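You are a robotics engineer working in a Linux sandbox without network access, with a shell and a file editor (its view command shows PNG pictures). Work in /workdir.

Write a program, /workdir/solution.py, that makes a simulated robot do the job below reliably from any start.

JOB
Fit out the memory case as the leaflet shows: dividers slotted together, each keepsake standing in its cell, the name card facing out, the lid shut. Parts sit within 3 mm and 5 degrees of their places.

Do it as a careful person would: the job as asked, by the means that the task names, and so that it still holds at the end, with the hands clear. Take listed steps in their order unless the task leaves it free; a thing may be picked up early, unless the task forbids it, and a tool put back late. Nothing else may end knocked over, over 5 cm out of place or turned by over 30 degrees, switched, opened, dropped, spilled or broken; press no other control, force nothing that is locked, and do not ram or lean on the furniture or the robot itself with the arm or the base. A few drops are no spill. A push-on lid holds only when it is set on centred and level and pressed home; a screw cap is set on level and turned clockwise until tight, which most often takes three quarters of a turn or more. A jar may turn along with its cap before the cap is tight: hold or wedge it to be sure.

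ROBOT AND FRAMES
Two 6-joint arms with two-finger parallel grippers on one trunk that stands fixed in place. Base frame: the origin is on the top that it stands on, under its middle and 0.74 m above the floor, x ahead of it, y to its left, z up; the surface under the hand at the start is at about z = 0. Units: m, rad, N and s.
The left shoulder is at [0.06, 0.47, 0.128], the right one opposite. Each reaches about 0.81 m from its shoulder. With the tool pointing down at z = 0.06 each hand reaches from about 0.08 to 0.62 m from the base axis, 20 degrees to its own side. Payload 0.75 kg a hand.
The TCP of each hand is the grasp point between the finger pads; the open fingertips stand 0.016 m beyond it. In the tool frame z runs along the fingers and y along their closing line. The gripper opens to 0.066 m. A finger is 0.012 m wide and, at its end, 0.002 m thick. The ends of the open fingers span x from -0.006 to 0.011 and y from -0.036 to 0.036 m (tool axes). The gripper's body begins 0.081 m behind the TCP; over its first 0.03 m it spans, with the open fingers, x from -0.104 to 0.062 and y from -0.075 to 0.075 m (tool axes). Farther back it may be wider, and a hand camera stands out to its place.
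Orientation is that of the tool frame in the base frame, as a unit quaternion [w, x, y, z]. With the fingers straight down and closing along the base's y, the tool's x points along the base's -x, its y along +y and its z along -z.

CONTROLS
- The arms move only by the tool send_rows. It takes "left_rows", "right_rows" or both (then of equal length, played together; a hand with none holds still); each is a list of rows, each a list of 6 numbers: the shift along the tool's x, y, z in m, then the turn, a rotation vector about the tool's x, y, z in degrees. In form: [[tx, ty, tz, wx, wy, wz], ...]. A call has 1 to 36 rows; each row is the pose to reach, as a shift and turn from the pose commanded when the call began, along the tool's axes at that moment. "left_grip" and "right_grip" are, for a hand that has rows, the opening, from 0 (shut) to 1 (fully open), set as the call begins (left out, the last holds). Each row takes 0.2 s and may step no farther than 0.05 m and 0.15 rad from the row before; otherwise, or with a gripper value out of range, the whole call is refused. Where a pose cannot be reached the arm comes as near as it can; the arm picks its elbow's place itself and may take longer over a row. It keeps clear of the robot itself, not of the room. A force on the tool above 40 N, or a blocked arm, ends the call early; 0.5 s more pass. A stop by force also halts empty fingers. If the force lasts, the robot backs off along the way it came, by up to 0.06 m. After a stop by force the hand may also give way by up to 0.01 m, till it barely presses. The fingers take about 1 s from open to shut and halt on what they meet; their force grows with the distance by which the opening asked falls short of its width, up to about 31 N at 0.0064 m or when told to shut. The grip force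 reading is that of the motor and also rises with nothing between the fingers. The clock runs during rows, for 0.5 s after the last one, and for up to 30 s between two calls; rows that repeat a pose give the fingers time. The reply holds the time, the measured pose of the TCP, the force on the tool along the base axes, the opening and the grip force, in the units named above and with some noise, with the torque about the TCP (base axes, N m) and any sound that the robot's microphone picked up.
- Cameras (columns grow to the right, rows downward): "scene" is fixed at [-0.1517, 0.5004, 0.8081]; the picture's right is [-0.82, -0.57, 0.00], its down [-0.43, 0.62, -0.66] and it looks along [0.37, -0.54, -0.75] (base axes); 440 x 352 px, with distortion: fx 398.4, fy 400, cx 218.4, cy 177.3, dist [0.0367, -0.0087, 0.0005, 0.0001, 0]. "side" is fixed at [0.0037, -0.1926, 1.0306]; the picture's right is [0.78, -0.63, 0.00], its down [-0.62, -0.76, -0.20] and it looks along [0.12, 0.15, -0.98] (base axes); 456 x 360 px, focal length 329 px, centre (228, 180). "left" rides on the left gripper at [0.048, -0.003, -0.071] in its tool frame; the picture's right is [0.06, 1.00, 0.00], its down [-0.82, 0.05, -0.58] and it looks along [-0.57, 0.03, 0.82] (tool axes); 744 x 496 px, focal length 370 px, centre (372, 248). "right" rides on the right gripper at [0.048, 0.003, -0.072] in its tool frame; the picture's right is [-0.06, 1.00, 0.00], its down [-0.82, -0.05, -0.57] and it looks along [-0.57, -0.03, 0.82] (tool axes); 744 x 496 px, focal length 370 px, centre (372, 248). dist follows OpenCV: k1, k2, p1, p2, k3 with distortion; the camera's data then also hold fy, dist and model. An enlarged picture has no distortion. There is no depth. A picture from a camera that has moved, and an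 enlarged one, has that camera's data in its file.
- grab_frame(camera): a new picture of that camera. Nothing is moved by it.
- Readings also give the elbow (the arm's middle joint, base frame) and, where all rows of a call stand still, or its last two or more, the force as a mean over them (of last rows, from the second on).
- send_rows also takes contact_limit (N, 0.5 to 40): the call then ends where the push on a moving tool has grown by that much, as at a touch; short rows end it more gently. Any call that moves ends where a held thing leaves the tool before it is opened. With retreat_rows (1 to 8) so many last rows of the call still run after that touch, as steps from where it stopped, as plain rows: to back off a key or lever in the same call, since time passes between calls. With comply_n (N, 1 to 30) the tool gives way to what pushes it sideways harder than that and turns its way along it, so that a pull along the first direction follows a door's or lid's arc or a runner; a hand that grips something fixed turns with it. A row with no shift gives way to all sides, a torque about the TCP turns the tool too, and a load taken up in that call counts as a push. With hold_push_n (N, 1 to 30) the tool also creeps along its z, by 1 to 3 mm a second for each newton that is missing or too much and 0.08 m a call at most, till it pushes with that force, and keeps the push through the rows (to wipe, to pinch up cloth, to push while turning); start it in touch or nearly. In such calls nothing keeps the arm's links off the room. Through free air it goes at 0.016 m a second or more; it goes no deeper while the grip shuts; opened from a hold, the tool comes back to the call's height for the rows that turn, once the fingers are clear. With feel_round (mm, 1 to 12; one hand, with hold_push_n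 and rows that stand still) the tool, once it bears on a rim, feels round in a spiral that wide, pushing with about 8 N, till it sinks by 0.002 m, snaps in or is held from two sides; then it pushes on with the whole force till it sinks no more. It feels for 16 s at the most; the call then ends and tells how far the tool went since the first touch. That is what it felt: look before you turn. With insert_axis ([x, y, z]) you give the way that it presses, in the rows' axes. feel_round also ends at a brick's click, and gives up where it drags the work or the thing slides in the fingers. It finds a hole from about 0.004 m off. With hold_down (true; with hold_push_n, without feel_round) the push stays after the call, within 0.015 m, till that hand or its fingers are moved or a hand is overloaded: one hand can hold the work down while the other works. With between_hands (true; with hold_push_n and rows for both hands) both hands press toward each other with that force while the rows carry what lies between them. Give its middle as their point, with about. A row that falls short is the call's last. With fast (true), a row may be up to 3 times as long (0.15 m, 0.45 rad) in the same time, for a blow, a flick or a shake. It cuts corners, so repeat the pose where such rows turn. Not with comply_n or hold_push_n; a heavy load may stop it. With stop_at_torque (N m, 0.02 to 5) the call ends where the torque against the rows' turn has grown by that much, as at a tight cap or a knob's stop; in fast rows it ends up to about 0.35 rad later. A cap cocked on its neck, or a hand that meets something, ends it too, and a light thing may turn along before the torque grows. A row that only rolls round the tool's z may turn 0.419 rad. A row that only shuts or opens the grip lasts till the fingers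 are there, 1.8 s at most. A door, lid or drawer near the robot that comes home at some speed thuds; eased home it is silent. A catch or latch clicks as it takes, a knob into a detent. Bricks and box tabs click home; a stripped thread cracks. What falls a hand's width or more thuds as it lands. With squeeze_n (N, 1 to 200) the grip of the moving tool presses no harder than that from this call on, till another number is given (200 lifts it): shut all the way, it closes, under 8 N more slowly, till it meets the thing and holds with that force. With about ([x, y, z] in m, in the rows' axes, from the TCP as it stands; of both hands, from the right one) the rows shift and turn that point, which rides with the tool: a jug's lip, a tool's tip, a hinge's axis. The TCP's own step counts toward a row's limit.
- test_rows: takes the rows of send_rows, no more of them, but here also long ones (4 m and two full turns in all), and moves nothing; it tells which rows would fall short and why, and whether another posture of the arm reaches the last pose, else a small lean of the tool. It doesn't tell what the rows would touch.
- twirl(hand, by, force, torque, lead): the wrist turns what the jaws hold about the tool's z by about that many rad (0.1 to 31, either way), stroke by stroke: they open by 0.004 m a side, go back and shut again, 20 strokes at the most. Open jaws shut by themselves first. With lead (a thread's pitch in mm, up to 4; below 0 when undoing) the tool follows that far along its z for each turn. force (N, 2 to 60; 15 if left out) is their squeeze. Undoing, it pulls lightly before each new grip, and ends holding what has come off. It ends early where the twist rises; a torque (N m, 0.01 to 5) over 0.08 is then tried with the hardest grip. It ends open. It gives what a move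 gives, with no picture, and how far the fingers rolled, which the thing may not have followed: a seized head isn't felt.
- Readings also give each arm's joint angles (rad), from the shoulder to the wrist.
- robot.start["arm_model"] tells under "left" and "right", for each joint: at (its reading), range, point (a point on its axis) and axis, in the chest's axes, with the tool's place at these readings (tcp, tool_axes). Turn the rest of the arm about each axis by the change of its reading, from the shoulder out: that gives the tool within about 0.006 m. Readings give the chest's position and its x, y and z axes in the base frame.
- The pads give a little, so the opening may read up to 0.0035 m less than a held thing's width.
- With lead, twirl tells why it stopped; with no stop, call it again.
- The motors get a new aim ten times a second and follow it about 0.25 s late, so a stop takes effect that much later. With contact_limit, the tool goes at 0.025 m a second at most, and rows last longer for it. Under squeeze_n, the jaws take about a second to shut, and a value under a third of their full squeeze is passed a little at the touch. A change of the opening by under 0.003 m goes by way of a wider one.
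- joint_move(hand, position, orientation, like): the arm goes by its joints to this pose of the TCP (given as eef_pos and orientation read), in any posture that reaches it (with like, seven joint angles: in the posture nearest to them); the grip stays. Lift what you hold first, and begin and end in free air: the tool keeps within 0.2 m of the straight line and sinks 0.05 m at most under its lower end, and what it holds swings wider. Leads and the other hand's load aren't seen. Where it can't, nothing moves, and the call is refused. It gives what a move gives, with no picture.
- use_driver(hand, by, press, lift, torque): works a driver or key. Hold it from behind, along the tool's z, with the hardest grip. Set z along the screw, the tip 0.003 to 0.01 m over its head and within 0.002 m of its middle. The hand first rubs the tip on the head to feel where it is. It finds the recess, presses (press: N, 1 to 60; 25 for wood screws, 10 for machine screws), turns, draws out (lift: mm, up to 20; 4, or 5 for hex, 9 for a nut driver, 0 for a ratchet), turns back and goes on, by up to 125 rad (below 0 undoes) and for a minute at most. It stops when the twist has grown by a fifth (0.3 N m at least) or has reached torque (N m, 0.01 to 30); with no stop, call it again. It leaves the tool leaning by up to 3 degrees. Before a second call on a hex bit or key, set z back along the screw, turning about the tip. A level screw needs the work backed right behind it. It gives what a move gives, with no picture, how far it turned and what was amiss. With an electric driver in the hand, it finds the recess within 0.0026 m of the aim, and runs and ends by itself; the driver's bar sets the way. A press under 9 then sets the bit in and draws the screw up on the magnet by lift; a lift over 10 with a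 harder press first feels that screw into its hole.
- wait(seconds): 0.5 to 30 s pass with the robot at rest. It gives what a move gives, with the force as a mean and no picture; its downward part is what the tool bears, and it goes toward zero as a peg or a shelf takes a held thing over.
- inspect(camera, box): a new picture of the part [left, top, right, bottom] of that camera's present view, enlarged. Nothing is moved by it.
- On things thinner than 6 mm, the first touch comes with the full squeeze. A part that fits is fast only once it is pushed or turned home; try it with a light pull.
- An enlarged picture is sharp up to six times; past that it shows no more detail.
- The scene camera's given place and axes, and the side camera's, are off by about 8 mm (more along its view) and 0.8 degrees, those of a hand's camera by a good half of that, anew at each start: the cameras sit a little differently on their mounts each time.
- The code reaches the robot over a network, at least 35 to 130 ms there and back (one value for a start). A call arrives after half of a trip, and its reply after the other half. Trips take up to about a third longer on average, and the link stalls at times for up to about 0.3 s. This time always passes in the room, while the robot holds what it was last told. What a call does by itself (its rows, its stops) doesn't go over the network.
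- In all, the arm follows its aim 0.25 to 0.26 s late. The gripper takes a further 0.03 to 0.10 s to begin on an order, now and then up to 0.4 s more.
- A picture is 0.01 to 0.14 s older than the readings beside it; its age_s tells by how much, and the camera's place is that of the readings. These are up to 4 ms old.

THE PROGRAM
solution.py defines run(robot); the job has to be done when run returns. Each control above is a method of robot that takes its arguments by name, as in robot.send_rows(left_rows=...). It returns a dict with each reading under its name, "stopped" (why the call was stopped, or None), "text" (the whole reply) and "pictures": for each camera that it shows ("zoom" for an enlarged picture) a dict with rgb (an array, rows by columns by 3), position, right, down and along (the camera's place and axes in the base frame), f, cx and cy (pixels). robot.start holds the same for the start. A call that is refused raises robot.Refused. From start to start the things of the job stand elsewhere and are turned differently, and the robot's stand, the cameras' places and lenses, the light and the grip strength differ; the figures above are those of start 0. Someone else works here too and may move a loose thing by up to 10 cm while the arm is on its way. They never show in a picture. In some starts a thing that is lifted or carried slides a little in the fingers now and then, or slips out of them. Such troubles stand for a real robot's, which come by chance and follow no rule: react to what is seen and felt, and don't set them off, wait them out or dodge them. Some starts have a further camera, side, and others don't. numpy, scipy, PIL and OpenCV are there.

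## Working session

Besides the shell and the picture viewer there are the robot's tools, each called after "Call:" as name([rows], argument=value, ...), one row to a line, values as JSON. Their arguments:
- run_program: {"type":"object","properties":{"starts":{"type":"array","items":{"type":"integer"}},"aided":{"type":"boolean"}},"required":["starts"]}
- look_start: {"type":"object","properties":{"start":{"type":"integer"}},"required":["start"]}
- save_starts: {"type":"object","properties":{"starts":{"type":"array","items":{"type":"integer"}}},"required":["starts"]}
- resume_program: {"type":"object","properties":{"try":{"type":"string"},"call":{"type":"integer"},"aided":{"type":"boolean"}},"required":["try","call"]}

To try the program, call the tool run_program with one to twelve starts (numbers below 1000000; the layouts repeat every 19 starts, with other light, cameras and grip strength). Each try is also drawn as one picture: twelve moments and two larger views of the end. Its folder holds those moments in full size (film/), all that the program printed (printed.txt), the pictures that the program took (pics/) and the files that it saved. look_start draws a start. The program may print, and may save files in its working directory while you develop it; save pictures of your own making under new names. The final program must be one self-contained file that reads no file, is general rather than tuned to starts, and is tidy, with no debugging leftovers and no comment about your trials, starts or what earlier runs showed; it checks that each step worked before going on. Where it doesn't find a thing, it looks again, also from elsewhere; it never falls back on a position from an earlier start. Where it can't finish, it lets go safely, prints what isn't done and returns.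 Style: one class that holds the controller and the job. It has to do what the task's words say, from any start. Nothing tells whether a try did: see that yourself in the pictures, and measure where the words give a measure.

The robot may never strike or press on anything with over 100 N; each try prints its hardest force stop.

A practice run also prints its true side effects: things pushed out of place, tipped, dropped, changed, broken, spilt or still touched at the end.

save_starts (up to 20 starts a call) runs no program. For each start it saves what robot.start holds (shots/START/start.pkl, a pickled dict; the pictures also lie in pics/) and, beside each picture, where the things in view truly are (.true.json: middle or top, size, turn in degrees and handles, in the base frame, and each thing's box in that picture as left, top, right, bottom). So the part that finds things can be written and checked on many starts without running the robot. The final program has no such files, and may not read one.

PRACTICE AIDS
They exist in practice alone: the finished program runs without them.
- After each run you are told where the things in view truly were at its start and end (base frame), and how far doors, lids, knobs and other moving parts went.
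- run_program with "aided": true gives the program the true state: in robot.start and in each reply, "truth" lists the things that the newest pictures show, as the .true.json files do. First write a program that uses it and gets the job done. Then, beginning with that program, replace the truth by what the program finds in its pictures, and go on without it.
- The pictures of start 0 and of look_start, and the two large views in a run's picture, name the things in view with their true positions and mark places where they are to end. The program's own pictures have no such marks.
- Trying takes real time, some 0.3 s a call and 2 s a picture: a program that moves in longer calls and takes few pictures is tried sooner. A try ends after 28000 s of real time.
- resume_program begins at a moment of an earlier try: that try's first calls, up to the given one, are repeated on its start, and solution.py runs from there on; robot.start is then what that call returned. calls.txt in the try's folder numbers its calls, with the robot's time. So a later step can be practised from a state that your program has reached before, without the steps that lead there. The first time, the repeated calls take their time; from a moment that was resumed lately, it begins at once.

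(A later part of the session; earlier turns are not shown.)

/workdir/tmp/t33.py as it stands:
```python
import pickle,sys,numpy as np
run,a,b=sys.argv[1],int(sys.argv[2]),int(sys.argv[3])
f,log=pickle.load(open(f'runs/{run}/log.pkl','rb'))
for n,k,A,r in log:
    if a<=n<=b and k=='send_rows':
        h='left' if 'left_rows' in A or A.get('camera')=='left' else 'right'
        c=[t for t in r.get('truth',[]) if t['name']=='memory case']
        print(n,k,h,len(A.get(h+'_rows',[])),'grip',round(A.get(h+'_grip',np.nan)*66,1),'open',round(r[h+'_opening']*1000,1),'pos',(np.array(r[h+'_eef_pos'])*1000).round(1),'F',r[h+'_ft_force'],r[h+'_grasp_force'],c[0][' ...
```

View /workdir/tmp/m54.png

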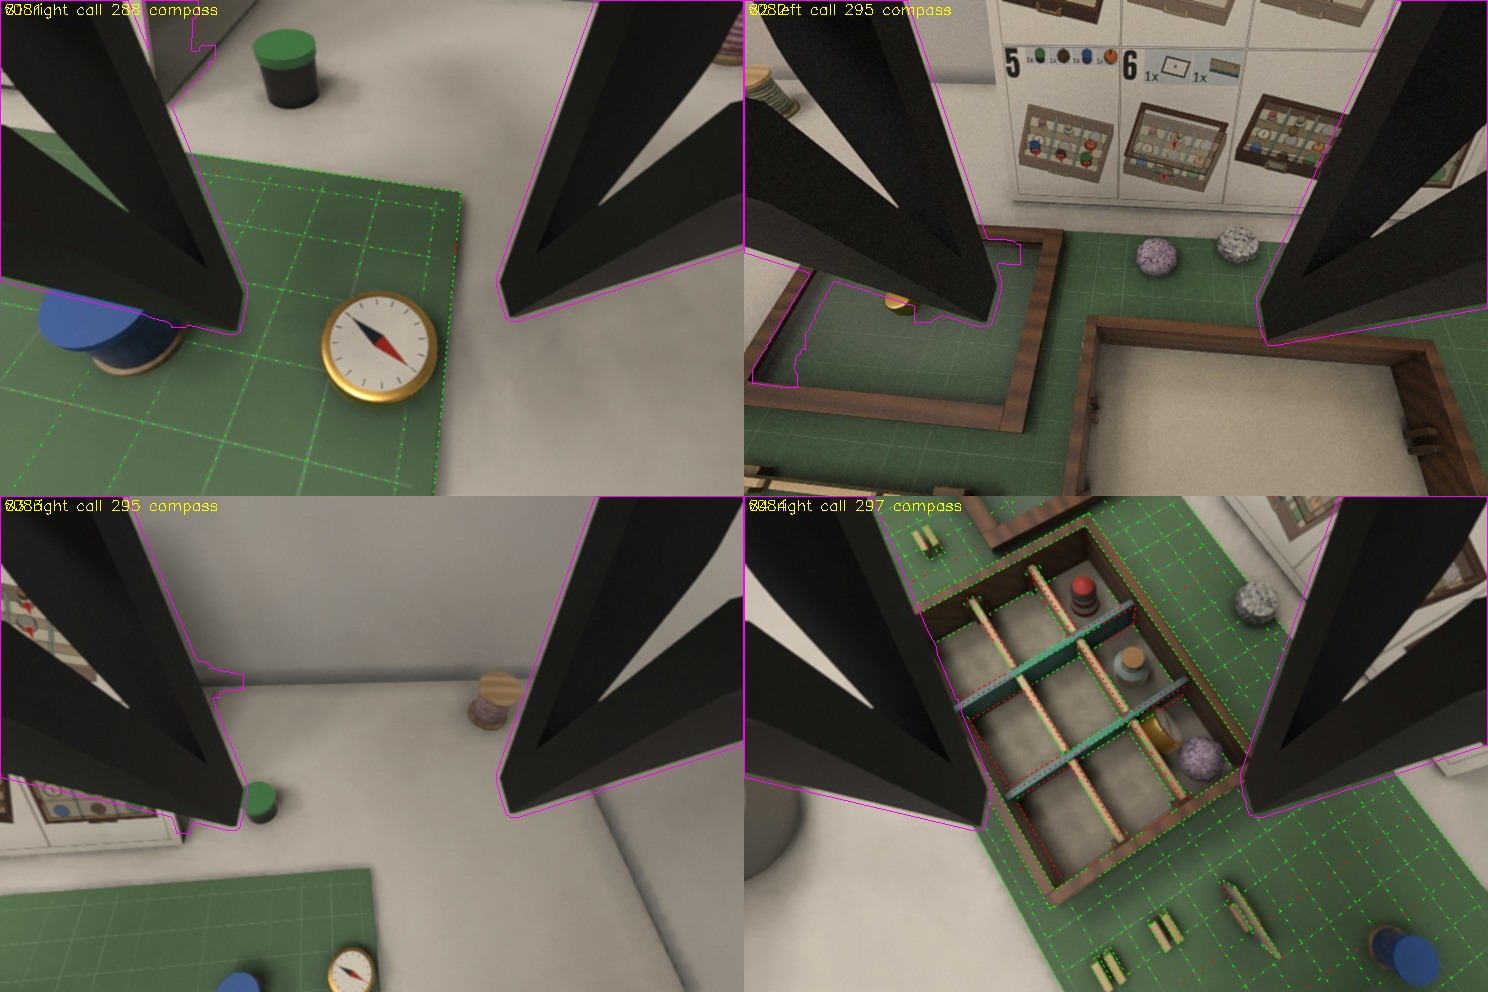

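```bash
cd /workdir && sed -n 55,90p runs/028_start54/printed.txt | cut -c1-220; python3 tmp/t33.py 028_start54 286 298 | cut -c1-260; cat src/30_arms.py
```

```text
   sight v65 moved 0.1 [1202.39, 2.08, 1.0] tilt 0 off 269.7 ([0.1, -0.4, 0.0], 'tilt', 0) 
   grasp right 25.9 of 26.4 13.4 [-0.13  1.34  0.47  0.38  0.   -0.12] pitch 0 call 200
   put [1.2 0.9 1.4] tilt 0 25.9 [-0.2, -0.5, 1.7] call 215
   sight v67 moved 1.4 [1088.06, 1.89, 1.0] tilt 0 off 1.7 ([0.3, 0.8, 0.0], 'tilt', 0) 
   sight v68 moved 0.1 [1100.93, 1.88, 1.0] tilt 0 off 1.8 ([0.2, 0.7, 0.0], 'tilt', 0) 
   sight v69 moved 0.2 [1100.68, 1.92, 1.0] tilt 0 off 1.8 ([0.1, 0.8, 0.0], 'tilt', 0) 
   grasp right 25.9 of 26.4 14.7 [ 0.57  1.15  0.7   0.26 -0.04 -0.12] pitch 0 call 229
   put [-0.7 -0.2 -0.4] tilt 0 25.9 [-0.1, -0.8, 5.2] call 237
   sight v71 moved 0.9 [1114.18, 1.92, 1.0] tilt 0 off 0.8 ([-0.4, -0.2, 0.0], 'tilt', 0) 
shell call 241 t 374.9
   sight v72 moved 0.2 [2261.77, 2.89, 1.0] tilt 0 off 173.5 ([-0.1, -0.2, 0.0], 'tilt', 0) 
   sight v73 moved 0.0 [2205.28, 2.88, 1.0] tilt 0 off 173.6 ([-0.2, -0.2, 0.0], 'tilt', 0) 
   grasp right 33.6 of 34.6 14.0 [-0.3  -0.58 -0.27 -0.07  0.1   0.03] pitch 7 call 251
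   put [ 1.  -0.5 -0.2] tilt 1 33.6 [2.4, 1.7, 7.0] call 257
   sight v75 moved 1.7 [2280.72, 2.86, 1.0] tilt 0 off 1.6 ([0.2, 0.1, 0.0], 'tilt', 0) 
   sight v76 moved 0.2 [2278.24, 2.85, 1.0] tilt 0 off 1.5 ([0.3, -0.0, 0.0], 'tilt', 0) 
   sight v77 moved 0.2 [2196.65, 2.8, 1.0] tilt 0 off 1.7 ([0.3, -0.2, 0.0], 'tilt', 0) 
   grasp right 33.6 of 34.6 13.6 [-0.   -0.18 -0.96 -0.46  0.13  0.24] pitch 0 call 269
   put [ 0.3  0.6 -0. ] tilt 1 33.6 [-0.3, 0.9, 6.9] call 279
   sight v79 moved 0.6 [2252.15, 2.81, 1.0] tilt 0 off 0.8 ([0.3, 0.1, 0.0], 'tilt', 0) 
compass call 283 t 448.0
   sight v80 moved 0.8 [2304.73, 2.49, 1.0] tilt 0 off 436.9 ([-0.4, -0.2, 0.0], 'tilt', 0) 
   sight v81 moved 0.1 [2247.24, 2.45, 1.0] tilt 0 off 436.9 ([-0.4, -0.2, 0.0], 'tilt', 0) 
   grasp right 33.3 of 34.6 13.6 [ 0.44  0.45 -0.04 -0.04 -0.08  0.04] pitch 0 call 292
   [call 294 ended early: stopped in row 16 (right hand): the held thing left the tool; the commanded pose is now the measured one ]
Mishap: the compass slipped out of the fingers.
   spot v84 right  [('compass', ([-199.1, -51.5, 10.0], 'tilt', 57))]
Mishap: no hand can get at the compass.
Mishap: no hand can get at the compass.
Mishap: no hand can get at the compass.
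Mishap: no hand can get at the compass.
Mishap: no hand can get at the compass.
Stopped: too many mishaps with the compass. Not done: compass, pebble, buoy, reel, larch cone, film tub, name card, lid.
calls 298 views 84 robot time 505.8 real 944
286 send_rows right 1 grip nan open 65.9 pos [ 370.1 -412.5   59.1] F [1.3, -0.2, 3.2] 0.1 
287 send_rows right 1 grip nan open 65.9 pos [ 371.4 -414.4   58.3] F [-3.3, 0.9, 1.2] 0.0 
289 send_rows right 1 grip 47.6 open 48.0 pos [ 371.7 -414.7   58. ] F [-3.5, 0.3, 1.1] 0.0 
290 send_rows right 4 grip nan open 48.0 pos [ 371.  -415.    28.7] F [0.6, 0.7, 3.6] 0.0 
291 send_rows right 1 grip nan open 48.0 pos [ 371.5 -416.3   28. ] F [0.0, 0.4, 2.6] 0.1 
292 send_rows right 1 grip 0.0 open 33.3 pos [ 371.4 -416.5   27.9] F [-0.1, 0.8, 1.9] 13.6 
293 send_rows right 2 grip nan open 33.3 pos [ 372.6 -415.9   42.4] F [0.8, 0.5, -4.6] 14.2 
294 send_rows right 18 grip nan open 13.4 pos [295.2 -94.6  76.1] F [5.7, 7.6, -1.5] 0.1 [0.262, -0.066, 0.028]
295 send_rows right 1 grip 66.0 open 65.9 pos [295.3 -95.4  75.8] F [4.3, 6.7, -0.5] 0.0 [0.262, -0.066, 0.028]
296 send_rows right 12 grip nan open 65.9 pos [ 245.  -141.5  209.9] F [-3.6, -5.8, -3.8] 0.0 [0.262, -0.066, 0.028]
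298 send_rows right 12 grip nan open 65.9 pos [ 308.7 -450.7  201.1] F [4.5, 0.3, 2.8] 0.2 
class MemoryCaseJob:
    """The controller and the job."""

    def __init__(self, robot):
        self.robot = robot
        self.now = robot.start
        self.random = np.random.default_rng(0)
        self.arms = {hand: self.make_arm(hand) for hand in HANDS}
        self.bodies = {}
        self.fallen = {}  # the last known pose of each thing that may now lie any way up

    # ------------------------------------------------------------ kinematics

    def make_arm(self, hand):
        start, joints = self.robot.start, [0, 1, 3, 4, 5, 6]
        model, chest = start["arm_model"][hand], np.array(start["chest position"])
        axis = np.array(model["axis"])[joints]
        tcp = pose(model["tcp"] + chest, Rotation.from_matrix(np.transpose(model["tool_axes"])).as_matrix())
        limits = np.array(model["range"])[joints]
        limits[2] = limits[2, 0] + 0.15, min(limits[2, 1], 2.76)  # the elbow stays off straight and off fully folded
        return NS(zero=np.array(model["at"])[joints], range=limits, joints=joints,
                  point=np.array(model["point"])[joints] + chest, axis=axis / np.linalg.norm(axis, axis=1)[:, None],
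                  tcp=tcp, aim=tcp, grip=1.0, fixes=[], gain=None, held=None, mount=MOUNT[hand], tint=np.zeros(3, np.float32),
                  sag=np.array([0, -7, 2, 0, 0, 0]) * 1e-3, stick=np.array([5, 11, 6, 1.5, 1.5, 3.5]) * 1e-3,
                  given_mount=inv(tcp) @ self.make_view(hand, start["pictures"][hand]).given)

    def forward(self, hand, q):
        """The tool's pose at joint angles q, and its Jacobian."""
        arm, R, p = self.arms[hand], np.eye(3), np.zeros(3)
        axes, points = np.zeros((6, 3)), np.zeros((6, 3))
        for i in range(6):
            axes[i], points[i] = R @ arm.axis[i], R @ arm.point[i] + p
            R = R @ rot(arm.axis[i] * (q[i] - arm.zero[i]))
            p = points[i] - R @ arm.point[i]
        T = pose(p, R) @ arm.tcp
        return T, np.vstack([np.cross(axes, T[:3, 3] - points).T, axes.T])

    def inverse(self, hand, T, q):
        """Joint angles near q that give the pose T, or None."""
        q = np.array(q, float)
        for _ in range(20):
            reached, J = self.forward(hand, q)
            error = delta(T, reached)
            if np.abs(error).max() < 1e-5:
                q[5] = np.angle(np.exp(1j * q[5]))
                return q
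            step = np.linalg.solve(J.T @ J + 1e-5 * np.eye(6), J.T @ error)
            q += step * min(1, 0.6 / np.abs(step[:5]).max())
        return None

    def joints_for(self, hand, goal):
        """The joint angles that the motors read when the tool truly is at goal, or None."""
        arm = self.arms[hand]
        wrist, shoulder = apply(goal @ inv(arm.tcp), arm.point[4]), arm.point[1]
        if np.linalg.norm(wrist - shoulder) > 0.63:
            return None
        swing = np.angle(complex(*(wrist - shoulder)[:2]) / complex(*(arm.point[4] - shoulder)[:2]))
        q = np.array([arm.zero[0] + arm.axis[0, 2] * swing, 0.3, 1.3, 0, 1.55, 0])
        reached, J = self.forward(hand, q)
        q[5] = delta(goal, reached)[3:] @ J[3:, 5]
        q = self.inverse(hand, pose(0.06 * (shoulder - wrist)) @ goal, q)
        for _ in range(2):
            q = None if q is None else self.inverse(hand, nudge(goal, -self.misreading(hand, q)[0]), q)
        return q

    def posture(self, hand, goal):
        """The same, if they leave room for corrections."""
        q = self.joints_for(hand, goal)
        low, high = self.arms[hand].range.T + [[0.1, 0.04, 0.25, 1.5, 2.03, 0.1], [-0.1, -0.04, -0.07, -1.5, -0.06, -0.1]]
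        return q if q is not None and ((low < q) & (q < high)).all() else None

    def within_reach(self, hand, T):
        """The pose T, drawn in towards the shoulder or out from it as far as the arm needs."""
        out = rot([0, 0, self.bearing(hand, T[:3, 3]) * DEG])[:, 0] * MM
        options = (pose(out * shift) @ T for shift in (0, -3, -6, -11, -20, 20, -40, 40, -70, 70))
        return next((P for P in options if self.posture(hand, P) is not None), T)

    def reading(self, hand):
        """The tool's pose and the joint angles as the motors read them."""
        w, x, y, z = self.now[hand + "_orientation"]
        T = pose(self.now[hand + "_eef_pos"], Rotation.from_quat([x, y, z, w]).as_matrix())
        q = np.array(self.now[hand + "_joint angles"])[self.arms[hand].joints]
        reached, J = self.forward(hand, q)
        A = J / np.repeat([0.1 * MM, 0.0006], 3)[:, None]
        b = delta(T, reached) / np.repeat([0.1 * MM, 0.0006], 3)
        q = q + np.linalg.solve(A.T @ A + np.eye(6) / 0.0006 ** 2, A.T @ b)
        return self.forward(hand, q)[0], q

    # ------------------------------------------------------------ true pose against read pose

    @staticmethod
    def kinship(A, B):
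        """Prior covariance of the reading's error between two lists of postures."""
        apart = (((np.array([a.q for a in A])[:, None] - [b.q for b in B]) * [0.6, 1, 1, 1, 1, 0.15]) ** 2).sum(2)
        joint = (np.array([15, 30, 30, 20, 30, 20]) ** 2
                 + np.array([3, 12, 12, 6, 10, 3]) ** 2 * np.exp(-apart / 2 / 1.0 ** 2)[..., None]
                 + np.array([0.7, 1, 1, 1.5, 1.5, 1.5]) ** 2 * np.exp(-np.sqrt(apart) / 0.15)[..., None]) * 1e-6
        K = np.einsum("aik,abk,bjk->aibj", [a.J for a in A], joint, [b.J for b in B], optimize=True)
        K += np.einsum("aik,kl,bjl->aibj", [a.base for a in A], spread(15, 1.2), [b.base for b in B], optimize=True)
        return K.reshape(6 * len(A), 6 * len(B))

    def station(self, hand, q):
        T, J = self.forward(hand, q)
        return NS(q=q, J=J, base=lever(T[:3, 3] - self.arms[hand].point[0]))

    def misreading(self, hand, q, doubt=False):
        """The change from the read to the true pose at q (a Gaussian process over the camera's fixes)."""
        arm, here = self.arms[hand], [self.station(hand, q)]
        if not arm.fixes:
            return np.zeros(6), self.kinship(here, here)
        K = self.kinship(here, arm.fixes)
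        return K @ arm.weights, self.kinship(here, here) - K @ arm.gain @ K.T + spread(0.1, 0.03) if doubt else None

    def learn(self, hand, q, error, covariance):
        arm, fix = self.arms[hand], self.station(hand, q)
        fix.error, fix.covariance = error, covariance + spread(0.1, 0.03)
        arm.fixes = [f for f in arm.fixes if np.abs(f.q - q).max() > 0.01][-90:] + [fix]
        arm.gain = np.linalg.inv(self.kinship(arm.fixes, arm.fixes) + block_diag(*[f.covariance for f in arm.fixes]))
        arm.weights = arm.gain @ np.concatenate([f.error for f in arm.fixes])

    def where(self, hand):
        """The tool's true pose."""
        T, q = self.reading(hand)
        return nudge(T, self.misreading(hand, q)[0])

    # ------------------------------------------------------------ motion

    def play(self, hand, aims, **options):
        """Runs commanded poses, one a row. False if the arm stopped short."""
        arm = self.arms[hand]
        for first in range(0, len(aims), 36):
            steps = [delta(inv(arm.aim) @ T, np.eye(4)) for T in aims[first:first + 36]]
            rows = [np.r_[d[:3], d[3:] / DEG].tolist() for d in steps]
            self.now = self.robot.send_rows(**{hand + "_rows": rows}, **options)
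            short = bool(self.now["stopped"]) or "out of reach" in self.now["text"]
            arm.aim = self.reading(hand)[0] if short else aims[first:first + 36][-1]
            for holder in (h for h in HANDS if self.arms[h].held):
                self.check_hold(holder)
            if short:
                return False
        return True

    def check_hold(self, hand):
        """Takes the held thing along in the model, or gives it up if it has left the fingers."""
        arm, body = self.arms[hand], self.bodies[self.arms[hand].held]
        body.T = self.where(hand) @ body.grasp
        if "left the tool" in (self.now["stopped"] or "") or self.now[hand + "_opening"] < 0.4 * body.width:
            name, arm.held = arm.held, None
            self.lose(name)
            raise Trouble(f"the {name} slipped out of the fingers")

    def take_hold(self, hand, name, hold, width):
        """Shuts the fingers on a thing that is about that wide, which centres it between them."""
        body = self.bodies[name]
        found = self.set_grip(hand, 0, squeeze_n=15 if name in KEEPSAKES else 200)
        if not max(width - 7 * MM, 0.15 * width) < found < width + 4 * MM:
            if not self.arms[OTHER[hand]].held:
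                self.lose(name)
            raise Trouble(f"the {name} is not between the fingers")
        body.grasp = inv(self.where(hand)) @ body.T
        body.grasp[1, 3] -= apply(body.grasp, hold[:3, 3])[1]
        body.width, body.sure, body.seat = found, False, None
        self.arms[hand].held, self.arms[OTHER[hand]].held = name, None

    def release(self, hand, width, away=(0, 0, 0.05)):
        """Opens to the given width, moves clear and opens fully. Fingers that open against something ease off first."""
        self.arms[hand].held, loose = None, self.now[hand + "_opening"] + 2.5 * MM
        reached = self.set_grip(hand, width, squeeze_n=200)
        if reached < width - 1 * MM:
            self.set_grip(hand, max(reached - 2.2 * MM, loose))
        self.move(hand, self.within_reach(hand, pose(away) @ self.where(hand)), speed=0.012, free=False)
        self.set_grip(hand, FULL_OPEN)
        self.bodies["case"].doubt = self.case_play()

    def route(self, hand, goals, speed):
        """Joint angles along straight lines through true poses, easing in and out; speed is in m a row."""
        a, qa = self.reading(hand)
        path = [qa]
        for goal in goals:
            qb = self.joints_for(hand, goal)
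            if qb is None:
                raise Trouble(f"the {hand} hand cannot reach there")
            b = self.forward(hand, qb)[0]
            count = int(max(np.linalg.norm(b[:3, 3] - a[:3, 3]) / speed, np.abs(qb - qa)[[0, 5]].max() / 0.16,
                            np.linalg.norm(delta(b, a)[3:]) / 0.1)) + 1
            share = np.arange(1, count + 1) / count
            for s in share - 0.25 * np.sin(2 * np.pi * share) / (2 * np.pi):
                between = pose(a[:3, 3] + s * (b[:3, 3] - a[:3, 3]), self.forward(hand, qa + s * (qb - qa))[0][:3, :3])
                q = self.inverse(hand, between, path[-1])
                path.append(qa + s * (qb - qa) if q is None else q)
            a, qa = b, qb

    def follow(self, hand, path, free=True, **options):
        """Leads the joints along a path, aiming ahead of each by its friction; in free air, learns that friction."""
        arm, aims = self.arms[hand], []
        way = np.clip(np.diff(path, axis=0) / 0.0015, -1, 1)
        lead = path[1:] + arm.sag + way * arm.stick
        for q in lead:
            last = aims[-1] if aims else arm.aim
            d = delta(self.forward(hand, q)[0], last)
            count = int(max(np.linalg.norm(d[:3]) / 0.049, np.linalg.norm(d[3:]) / 0.148)) + 1
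            aims += [nudge(last, d * (i + 1) / count) for i in range(count)]
        done = self.play(hand, aims, **options)
        if done and free:
            miss = np.clip(path[-1] - self.reading(hand)[1], -0.012, 0.012)
            arm.sag = arm.sag + (0.45 if len(path) > 3 else 0.25) * miss
            arm.stick = np.clip(arm.stick + 0.12 * way[-1] * miss, 0.0005, 0.02)
        return done

    def move(self, hand, *goals, speed=0.034, **options):
        return self.follow(hand, self.route(hand, goals, speed), **options)

    def settle(self, hand, goal, within=0.7 * MM, tries=5, free=True):
        """Corrects in small steps until the tool is at goal."""
        for _ in range(tries):
            error = delta(goal, self.where(hand)) * [1, 1, 0.35, 0.04, 0.04, 0.04]
            if np.linalg.norm(error) < within:
                break
            self.move(hand, goal, free=free)

    def set_grip(self, hand, width, **options):
        arm = self.arms[hand]
        arm.grip = float(np.clip(width / FULL_OPEN, 0, 1))
        self.play(hand, [arm.aim], **{hand + "_grip": arm.grip}, **options)
        return self.now[hand + "_opening"]

    # ------------------------------------------------------------ keeping clear

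    @staticmethod
    def gripper_hull(T, width):
        """Balls (x, y, z, radius) that stand for the fingers and the gripper."""
        balls = np.vstack([(FINGER_HULL + [0, width / 2, 0, 0]) * [1, s, 1, 1] for s in SIGNS] + [GRIPPER_HULL])
        return np.c_[apply(T, balls[:, :3]), balls[:, 3]]

    def hull(self, hand, T, q, width):
        """The same with the forearm, the elbow and what the hand holds."""
        arm = self.arms[hand]
        elbow = arm.point[2]
        for i in (1, 0):
            elbow = rot(arm.axis[i] * (q[i] - arm.zero[i])) @ (elbow - arm.point[i]) + arm.point[i]
        forearm = np.linspace(apply(T, [0, 0, -0.2]), elbow, 7)
        return np.vstack([self.gripper_hull(T, width), np.c_[forearm, [0.045] * 6 + [0.085]], self.load_hull(hand, T)])

    def load_hull(self, hand, T):
        if not self.arms[hand].held:
            return np.zeros((0, 4))
        body = self.bodies[self.arms[hand].held]
        points = body.shape.rough.points[::len(body.shape.rough.points) // 120]
        return np.c_[apply(T @ body.grasp, points), np.full(len(points), MM)]

    def room(self, balls, ignore=()):
        """The least distance from the balls to the things on the table and to the robot's feet and post."""
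        P, radius = balls[:, :3], balls[:, 3]

        def to_drum(Q, centre, r, top):
            return np.maximum(np.linalg.norm(Q[:, :2] - centre, axis=1) - r, Q[:, 2] - top)
        gaps = [to_drum(P, 0, 0.053, 0.09), to_drum(P, np.outer(P[:, 2] - 0.07, [-0.3, 0]), 0.035, 1)]
        gaps += [to_drum(P, arm.point[0, :2], 0.112, 0.13) for arm in self.arms.values()]
        for name, body in self.bodies.items():
            s, Q = body.shape, apply(inv(body.T), P)
            if name in ignore:
                continue
            if s.radius:
                gaps.append(np.maximum(to_drum(Q, 0, s.radius, s.height), -Q[:, 2]))
            else:
                out = np.abs(Q[:, None] - (s.lo + s.hi) / 2) - (s.hi - s.lo) / 2
                gaps.append((np.linalg.norm(np.maximum(out, 0), axis=2) + np.minimum(out.max(2), 0)).min(1))
        return (np.min(gaps, 0) - radius).min()

    def apart(self, balls, others):
        return (np.linalg.norm(balls[:, None, :3] - others[:, :3], axis=2) - balls[:, 3:] - others[:, 3]).min()

    def strain(self, hand, poses, width=None, ignore=()):
        """How far the wrist rolls at these poses; infinite if one is out of reach or, with the fingers that wide, has no room."""
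        rolls = []
        for T in poses:
            q = self.posture(hand, T)
            if q is None or width and self.room(self.hull(hand, T, q, width), ignore) < 0:
                return np.inf
            rolls.append(abs(q[5]))
        return max(rolls)

    def present_hull(self, hand):
        return self.hull(hand, self.where(hand), self.reading(hand)[1], self.now[hand + "_opening"])

    def travel(self, hand, goal, height=0.095, speed=0.034):
        """Goes up to a safe height, across by the clearest of a few ways, and down to goal."""
        arm, here = self.arms[hand], self.where(hand)
        other, width = self.present_hull(OTHER[hand]), self.now[hand + "_opening"]
        first, last = ([self.within_reach(hand, raised(T, height - T[2, 3]))] * int(T[2, 3] < height - 0.004) for T in (here, goal))
        if np.linalg.norm(goal[:2, 3] - here[:2, 3]) < 0.012 and np.linalg.norm(delta(goal, here)[3:]) < 0.2:
            first = last = []
        half = self.forward(hand, self.route(hand, first + (last + [goal])[:1], 1)[[0, -1]].mean(0))[0]
        middle = (([here] + first)[-1] + (last + [goal])[0])[:3, 3] / 2
        front = np.r_[self.bodies["board"].T[0, 3], middle[1:]]
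        best = None
        for via in (None, half[:3, 3], front, front + [0, 0, 0.06], front + [0.07, 0, 0.03], middle + [0, 0, 0.1], front + [-0.06, 0, 0.1]):
            try:
                path = self.route(hand, first + ([] if via is None else [self.within_reach(hand, pose(via, half[:3, :3]))]) + last + [goal], speed)
            except Trouble:
                continue
            gap = 0.02 if ((path[1:] > arm.range[:, 0]) & (path[1:] < arm.range[:, 1])).all() else -1
            for q in path[1:-1]:
                T = nudge(self.forward(hand, q)[0], self.misreading(hand, q)[0])
                if min(np.linalg.norm(T[:2, 3] - end[:2, 3]) for end in (here, goal)) > 0.012:
                    balls = self.hull(hand, T, q, width)
                    gap = min(gap, self.room(balls, [arm.held]), self.apart(balls, other) - 0.01)
            if best is None or gap > best[0] + 0.002:
                best = gap, path
            if gap > 0.008:
                break
        if best is None or best[0] < -0.008 or not self.follow(hand, best[1]):
            raise Trouble(f"the {hand} hand has no clear way")

    def parking(self, hand):
        """The hand's place aside, in front of its own shoulder."""
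        return tool(self.arms[hand].point[0] * [1, 0.96, 0] + [0.25, 0, 0.2], 0)

    def is_parked(self, hand):
        return np.linalg.norm(np.array(self.now[hand + "_eef_pos"]) - self.parking(hand)[:3, 3]) < 0.05

    def park(self, hand):
        if not self.is_parked(hand):
            self.travel(hand, self.parking(hand))

    def viewpoint(self, hand, target, bearing, distance, height, rise=8):
        """The tool pose from which the camera sees target that many degrees beyond its picture's middle."""
        T = tool((0, 0, 0), bearing, np.arctan2(distance, height) / DEG - 35 - rise)
        camera = target + [-distance * np.cos(bearing * DEG), -distance * np.sin(bearing * DEG), height]
        return pose(camera - apply(T, self.arms[hand].mount[:3, 3]), T[:3, :3])

    def bearing(self, hand, point):
        """The direction from the hand's shoulder to a point, in degrees."""
        return np.angle(complex(*(point[:2] - self.arms[hand].point[0, :2])), deg=True)

    def vantage(self, hand, points, avoid, face=(0, 0, 0)):
        """A pose from which this hand sees the points between its fingers while the other hand fills the hulls in avoid.

        It looks as squarely as it can onto a face with the given normal.
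        """
        view = self.make_view(hand, self.robot.start["pictures"][hand])
        blocked = cv2.dilate(self.finger_pixels(view, FULL_OPEN), np.ones((31, 31), np.uint8))
        target, options = points.mean(0), []
        natural = self.bearing(hand, target) * 0.8
        for bearing in natural + np.arange(-50, 51, 10):
            for distance in np.arange(0.18, 0.4, 0.02):
                for height in (0.12, 0.15, 0.19, 0.23):
                    sight = np.array([distance * np.cos(bearing * DEG), distance * np.sin(bearing * DEG), -height])
                    length = np.linalg.norm(sight)
                    cost = length + abs(bearing - natural) / 700 - 0.4 * min(abs(sight @ face) / length, 0.65)
                    options.append((cost, bearing, distance, height))
        for _, bearing, distance, height in sorted(options):
            T = self.viewpoint(hand, target, bearing, distance, height, rise=4)
            if self.read_at(blocked, self.project(view, points, T @ self.arms[hand].mount)[0][None], 1).any():
                continue
            q = self.posture(hand, T)
            if q is not None:
                balls = self.hull(hand, T, q, FULL_OPEN)
                if self.room(balls) > 0.015 and self.apart(balls, np.vstack(avoid)) > 0.035:
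                    return T
        raise Trouble(f"the {hand} hand finds no place to watch from")
```

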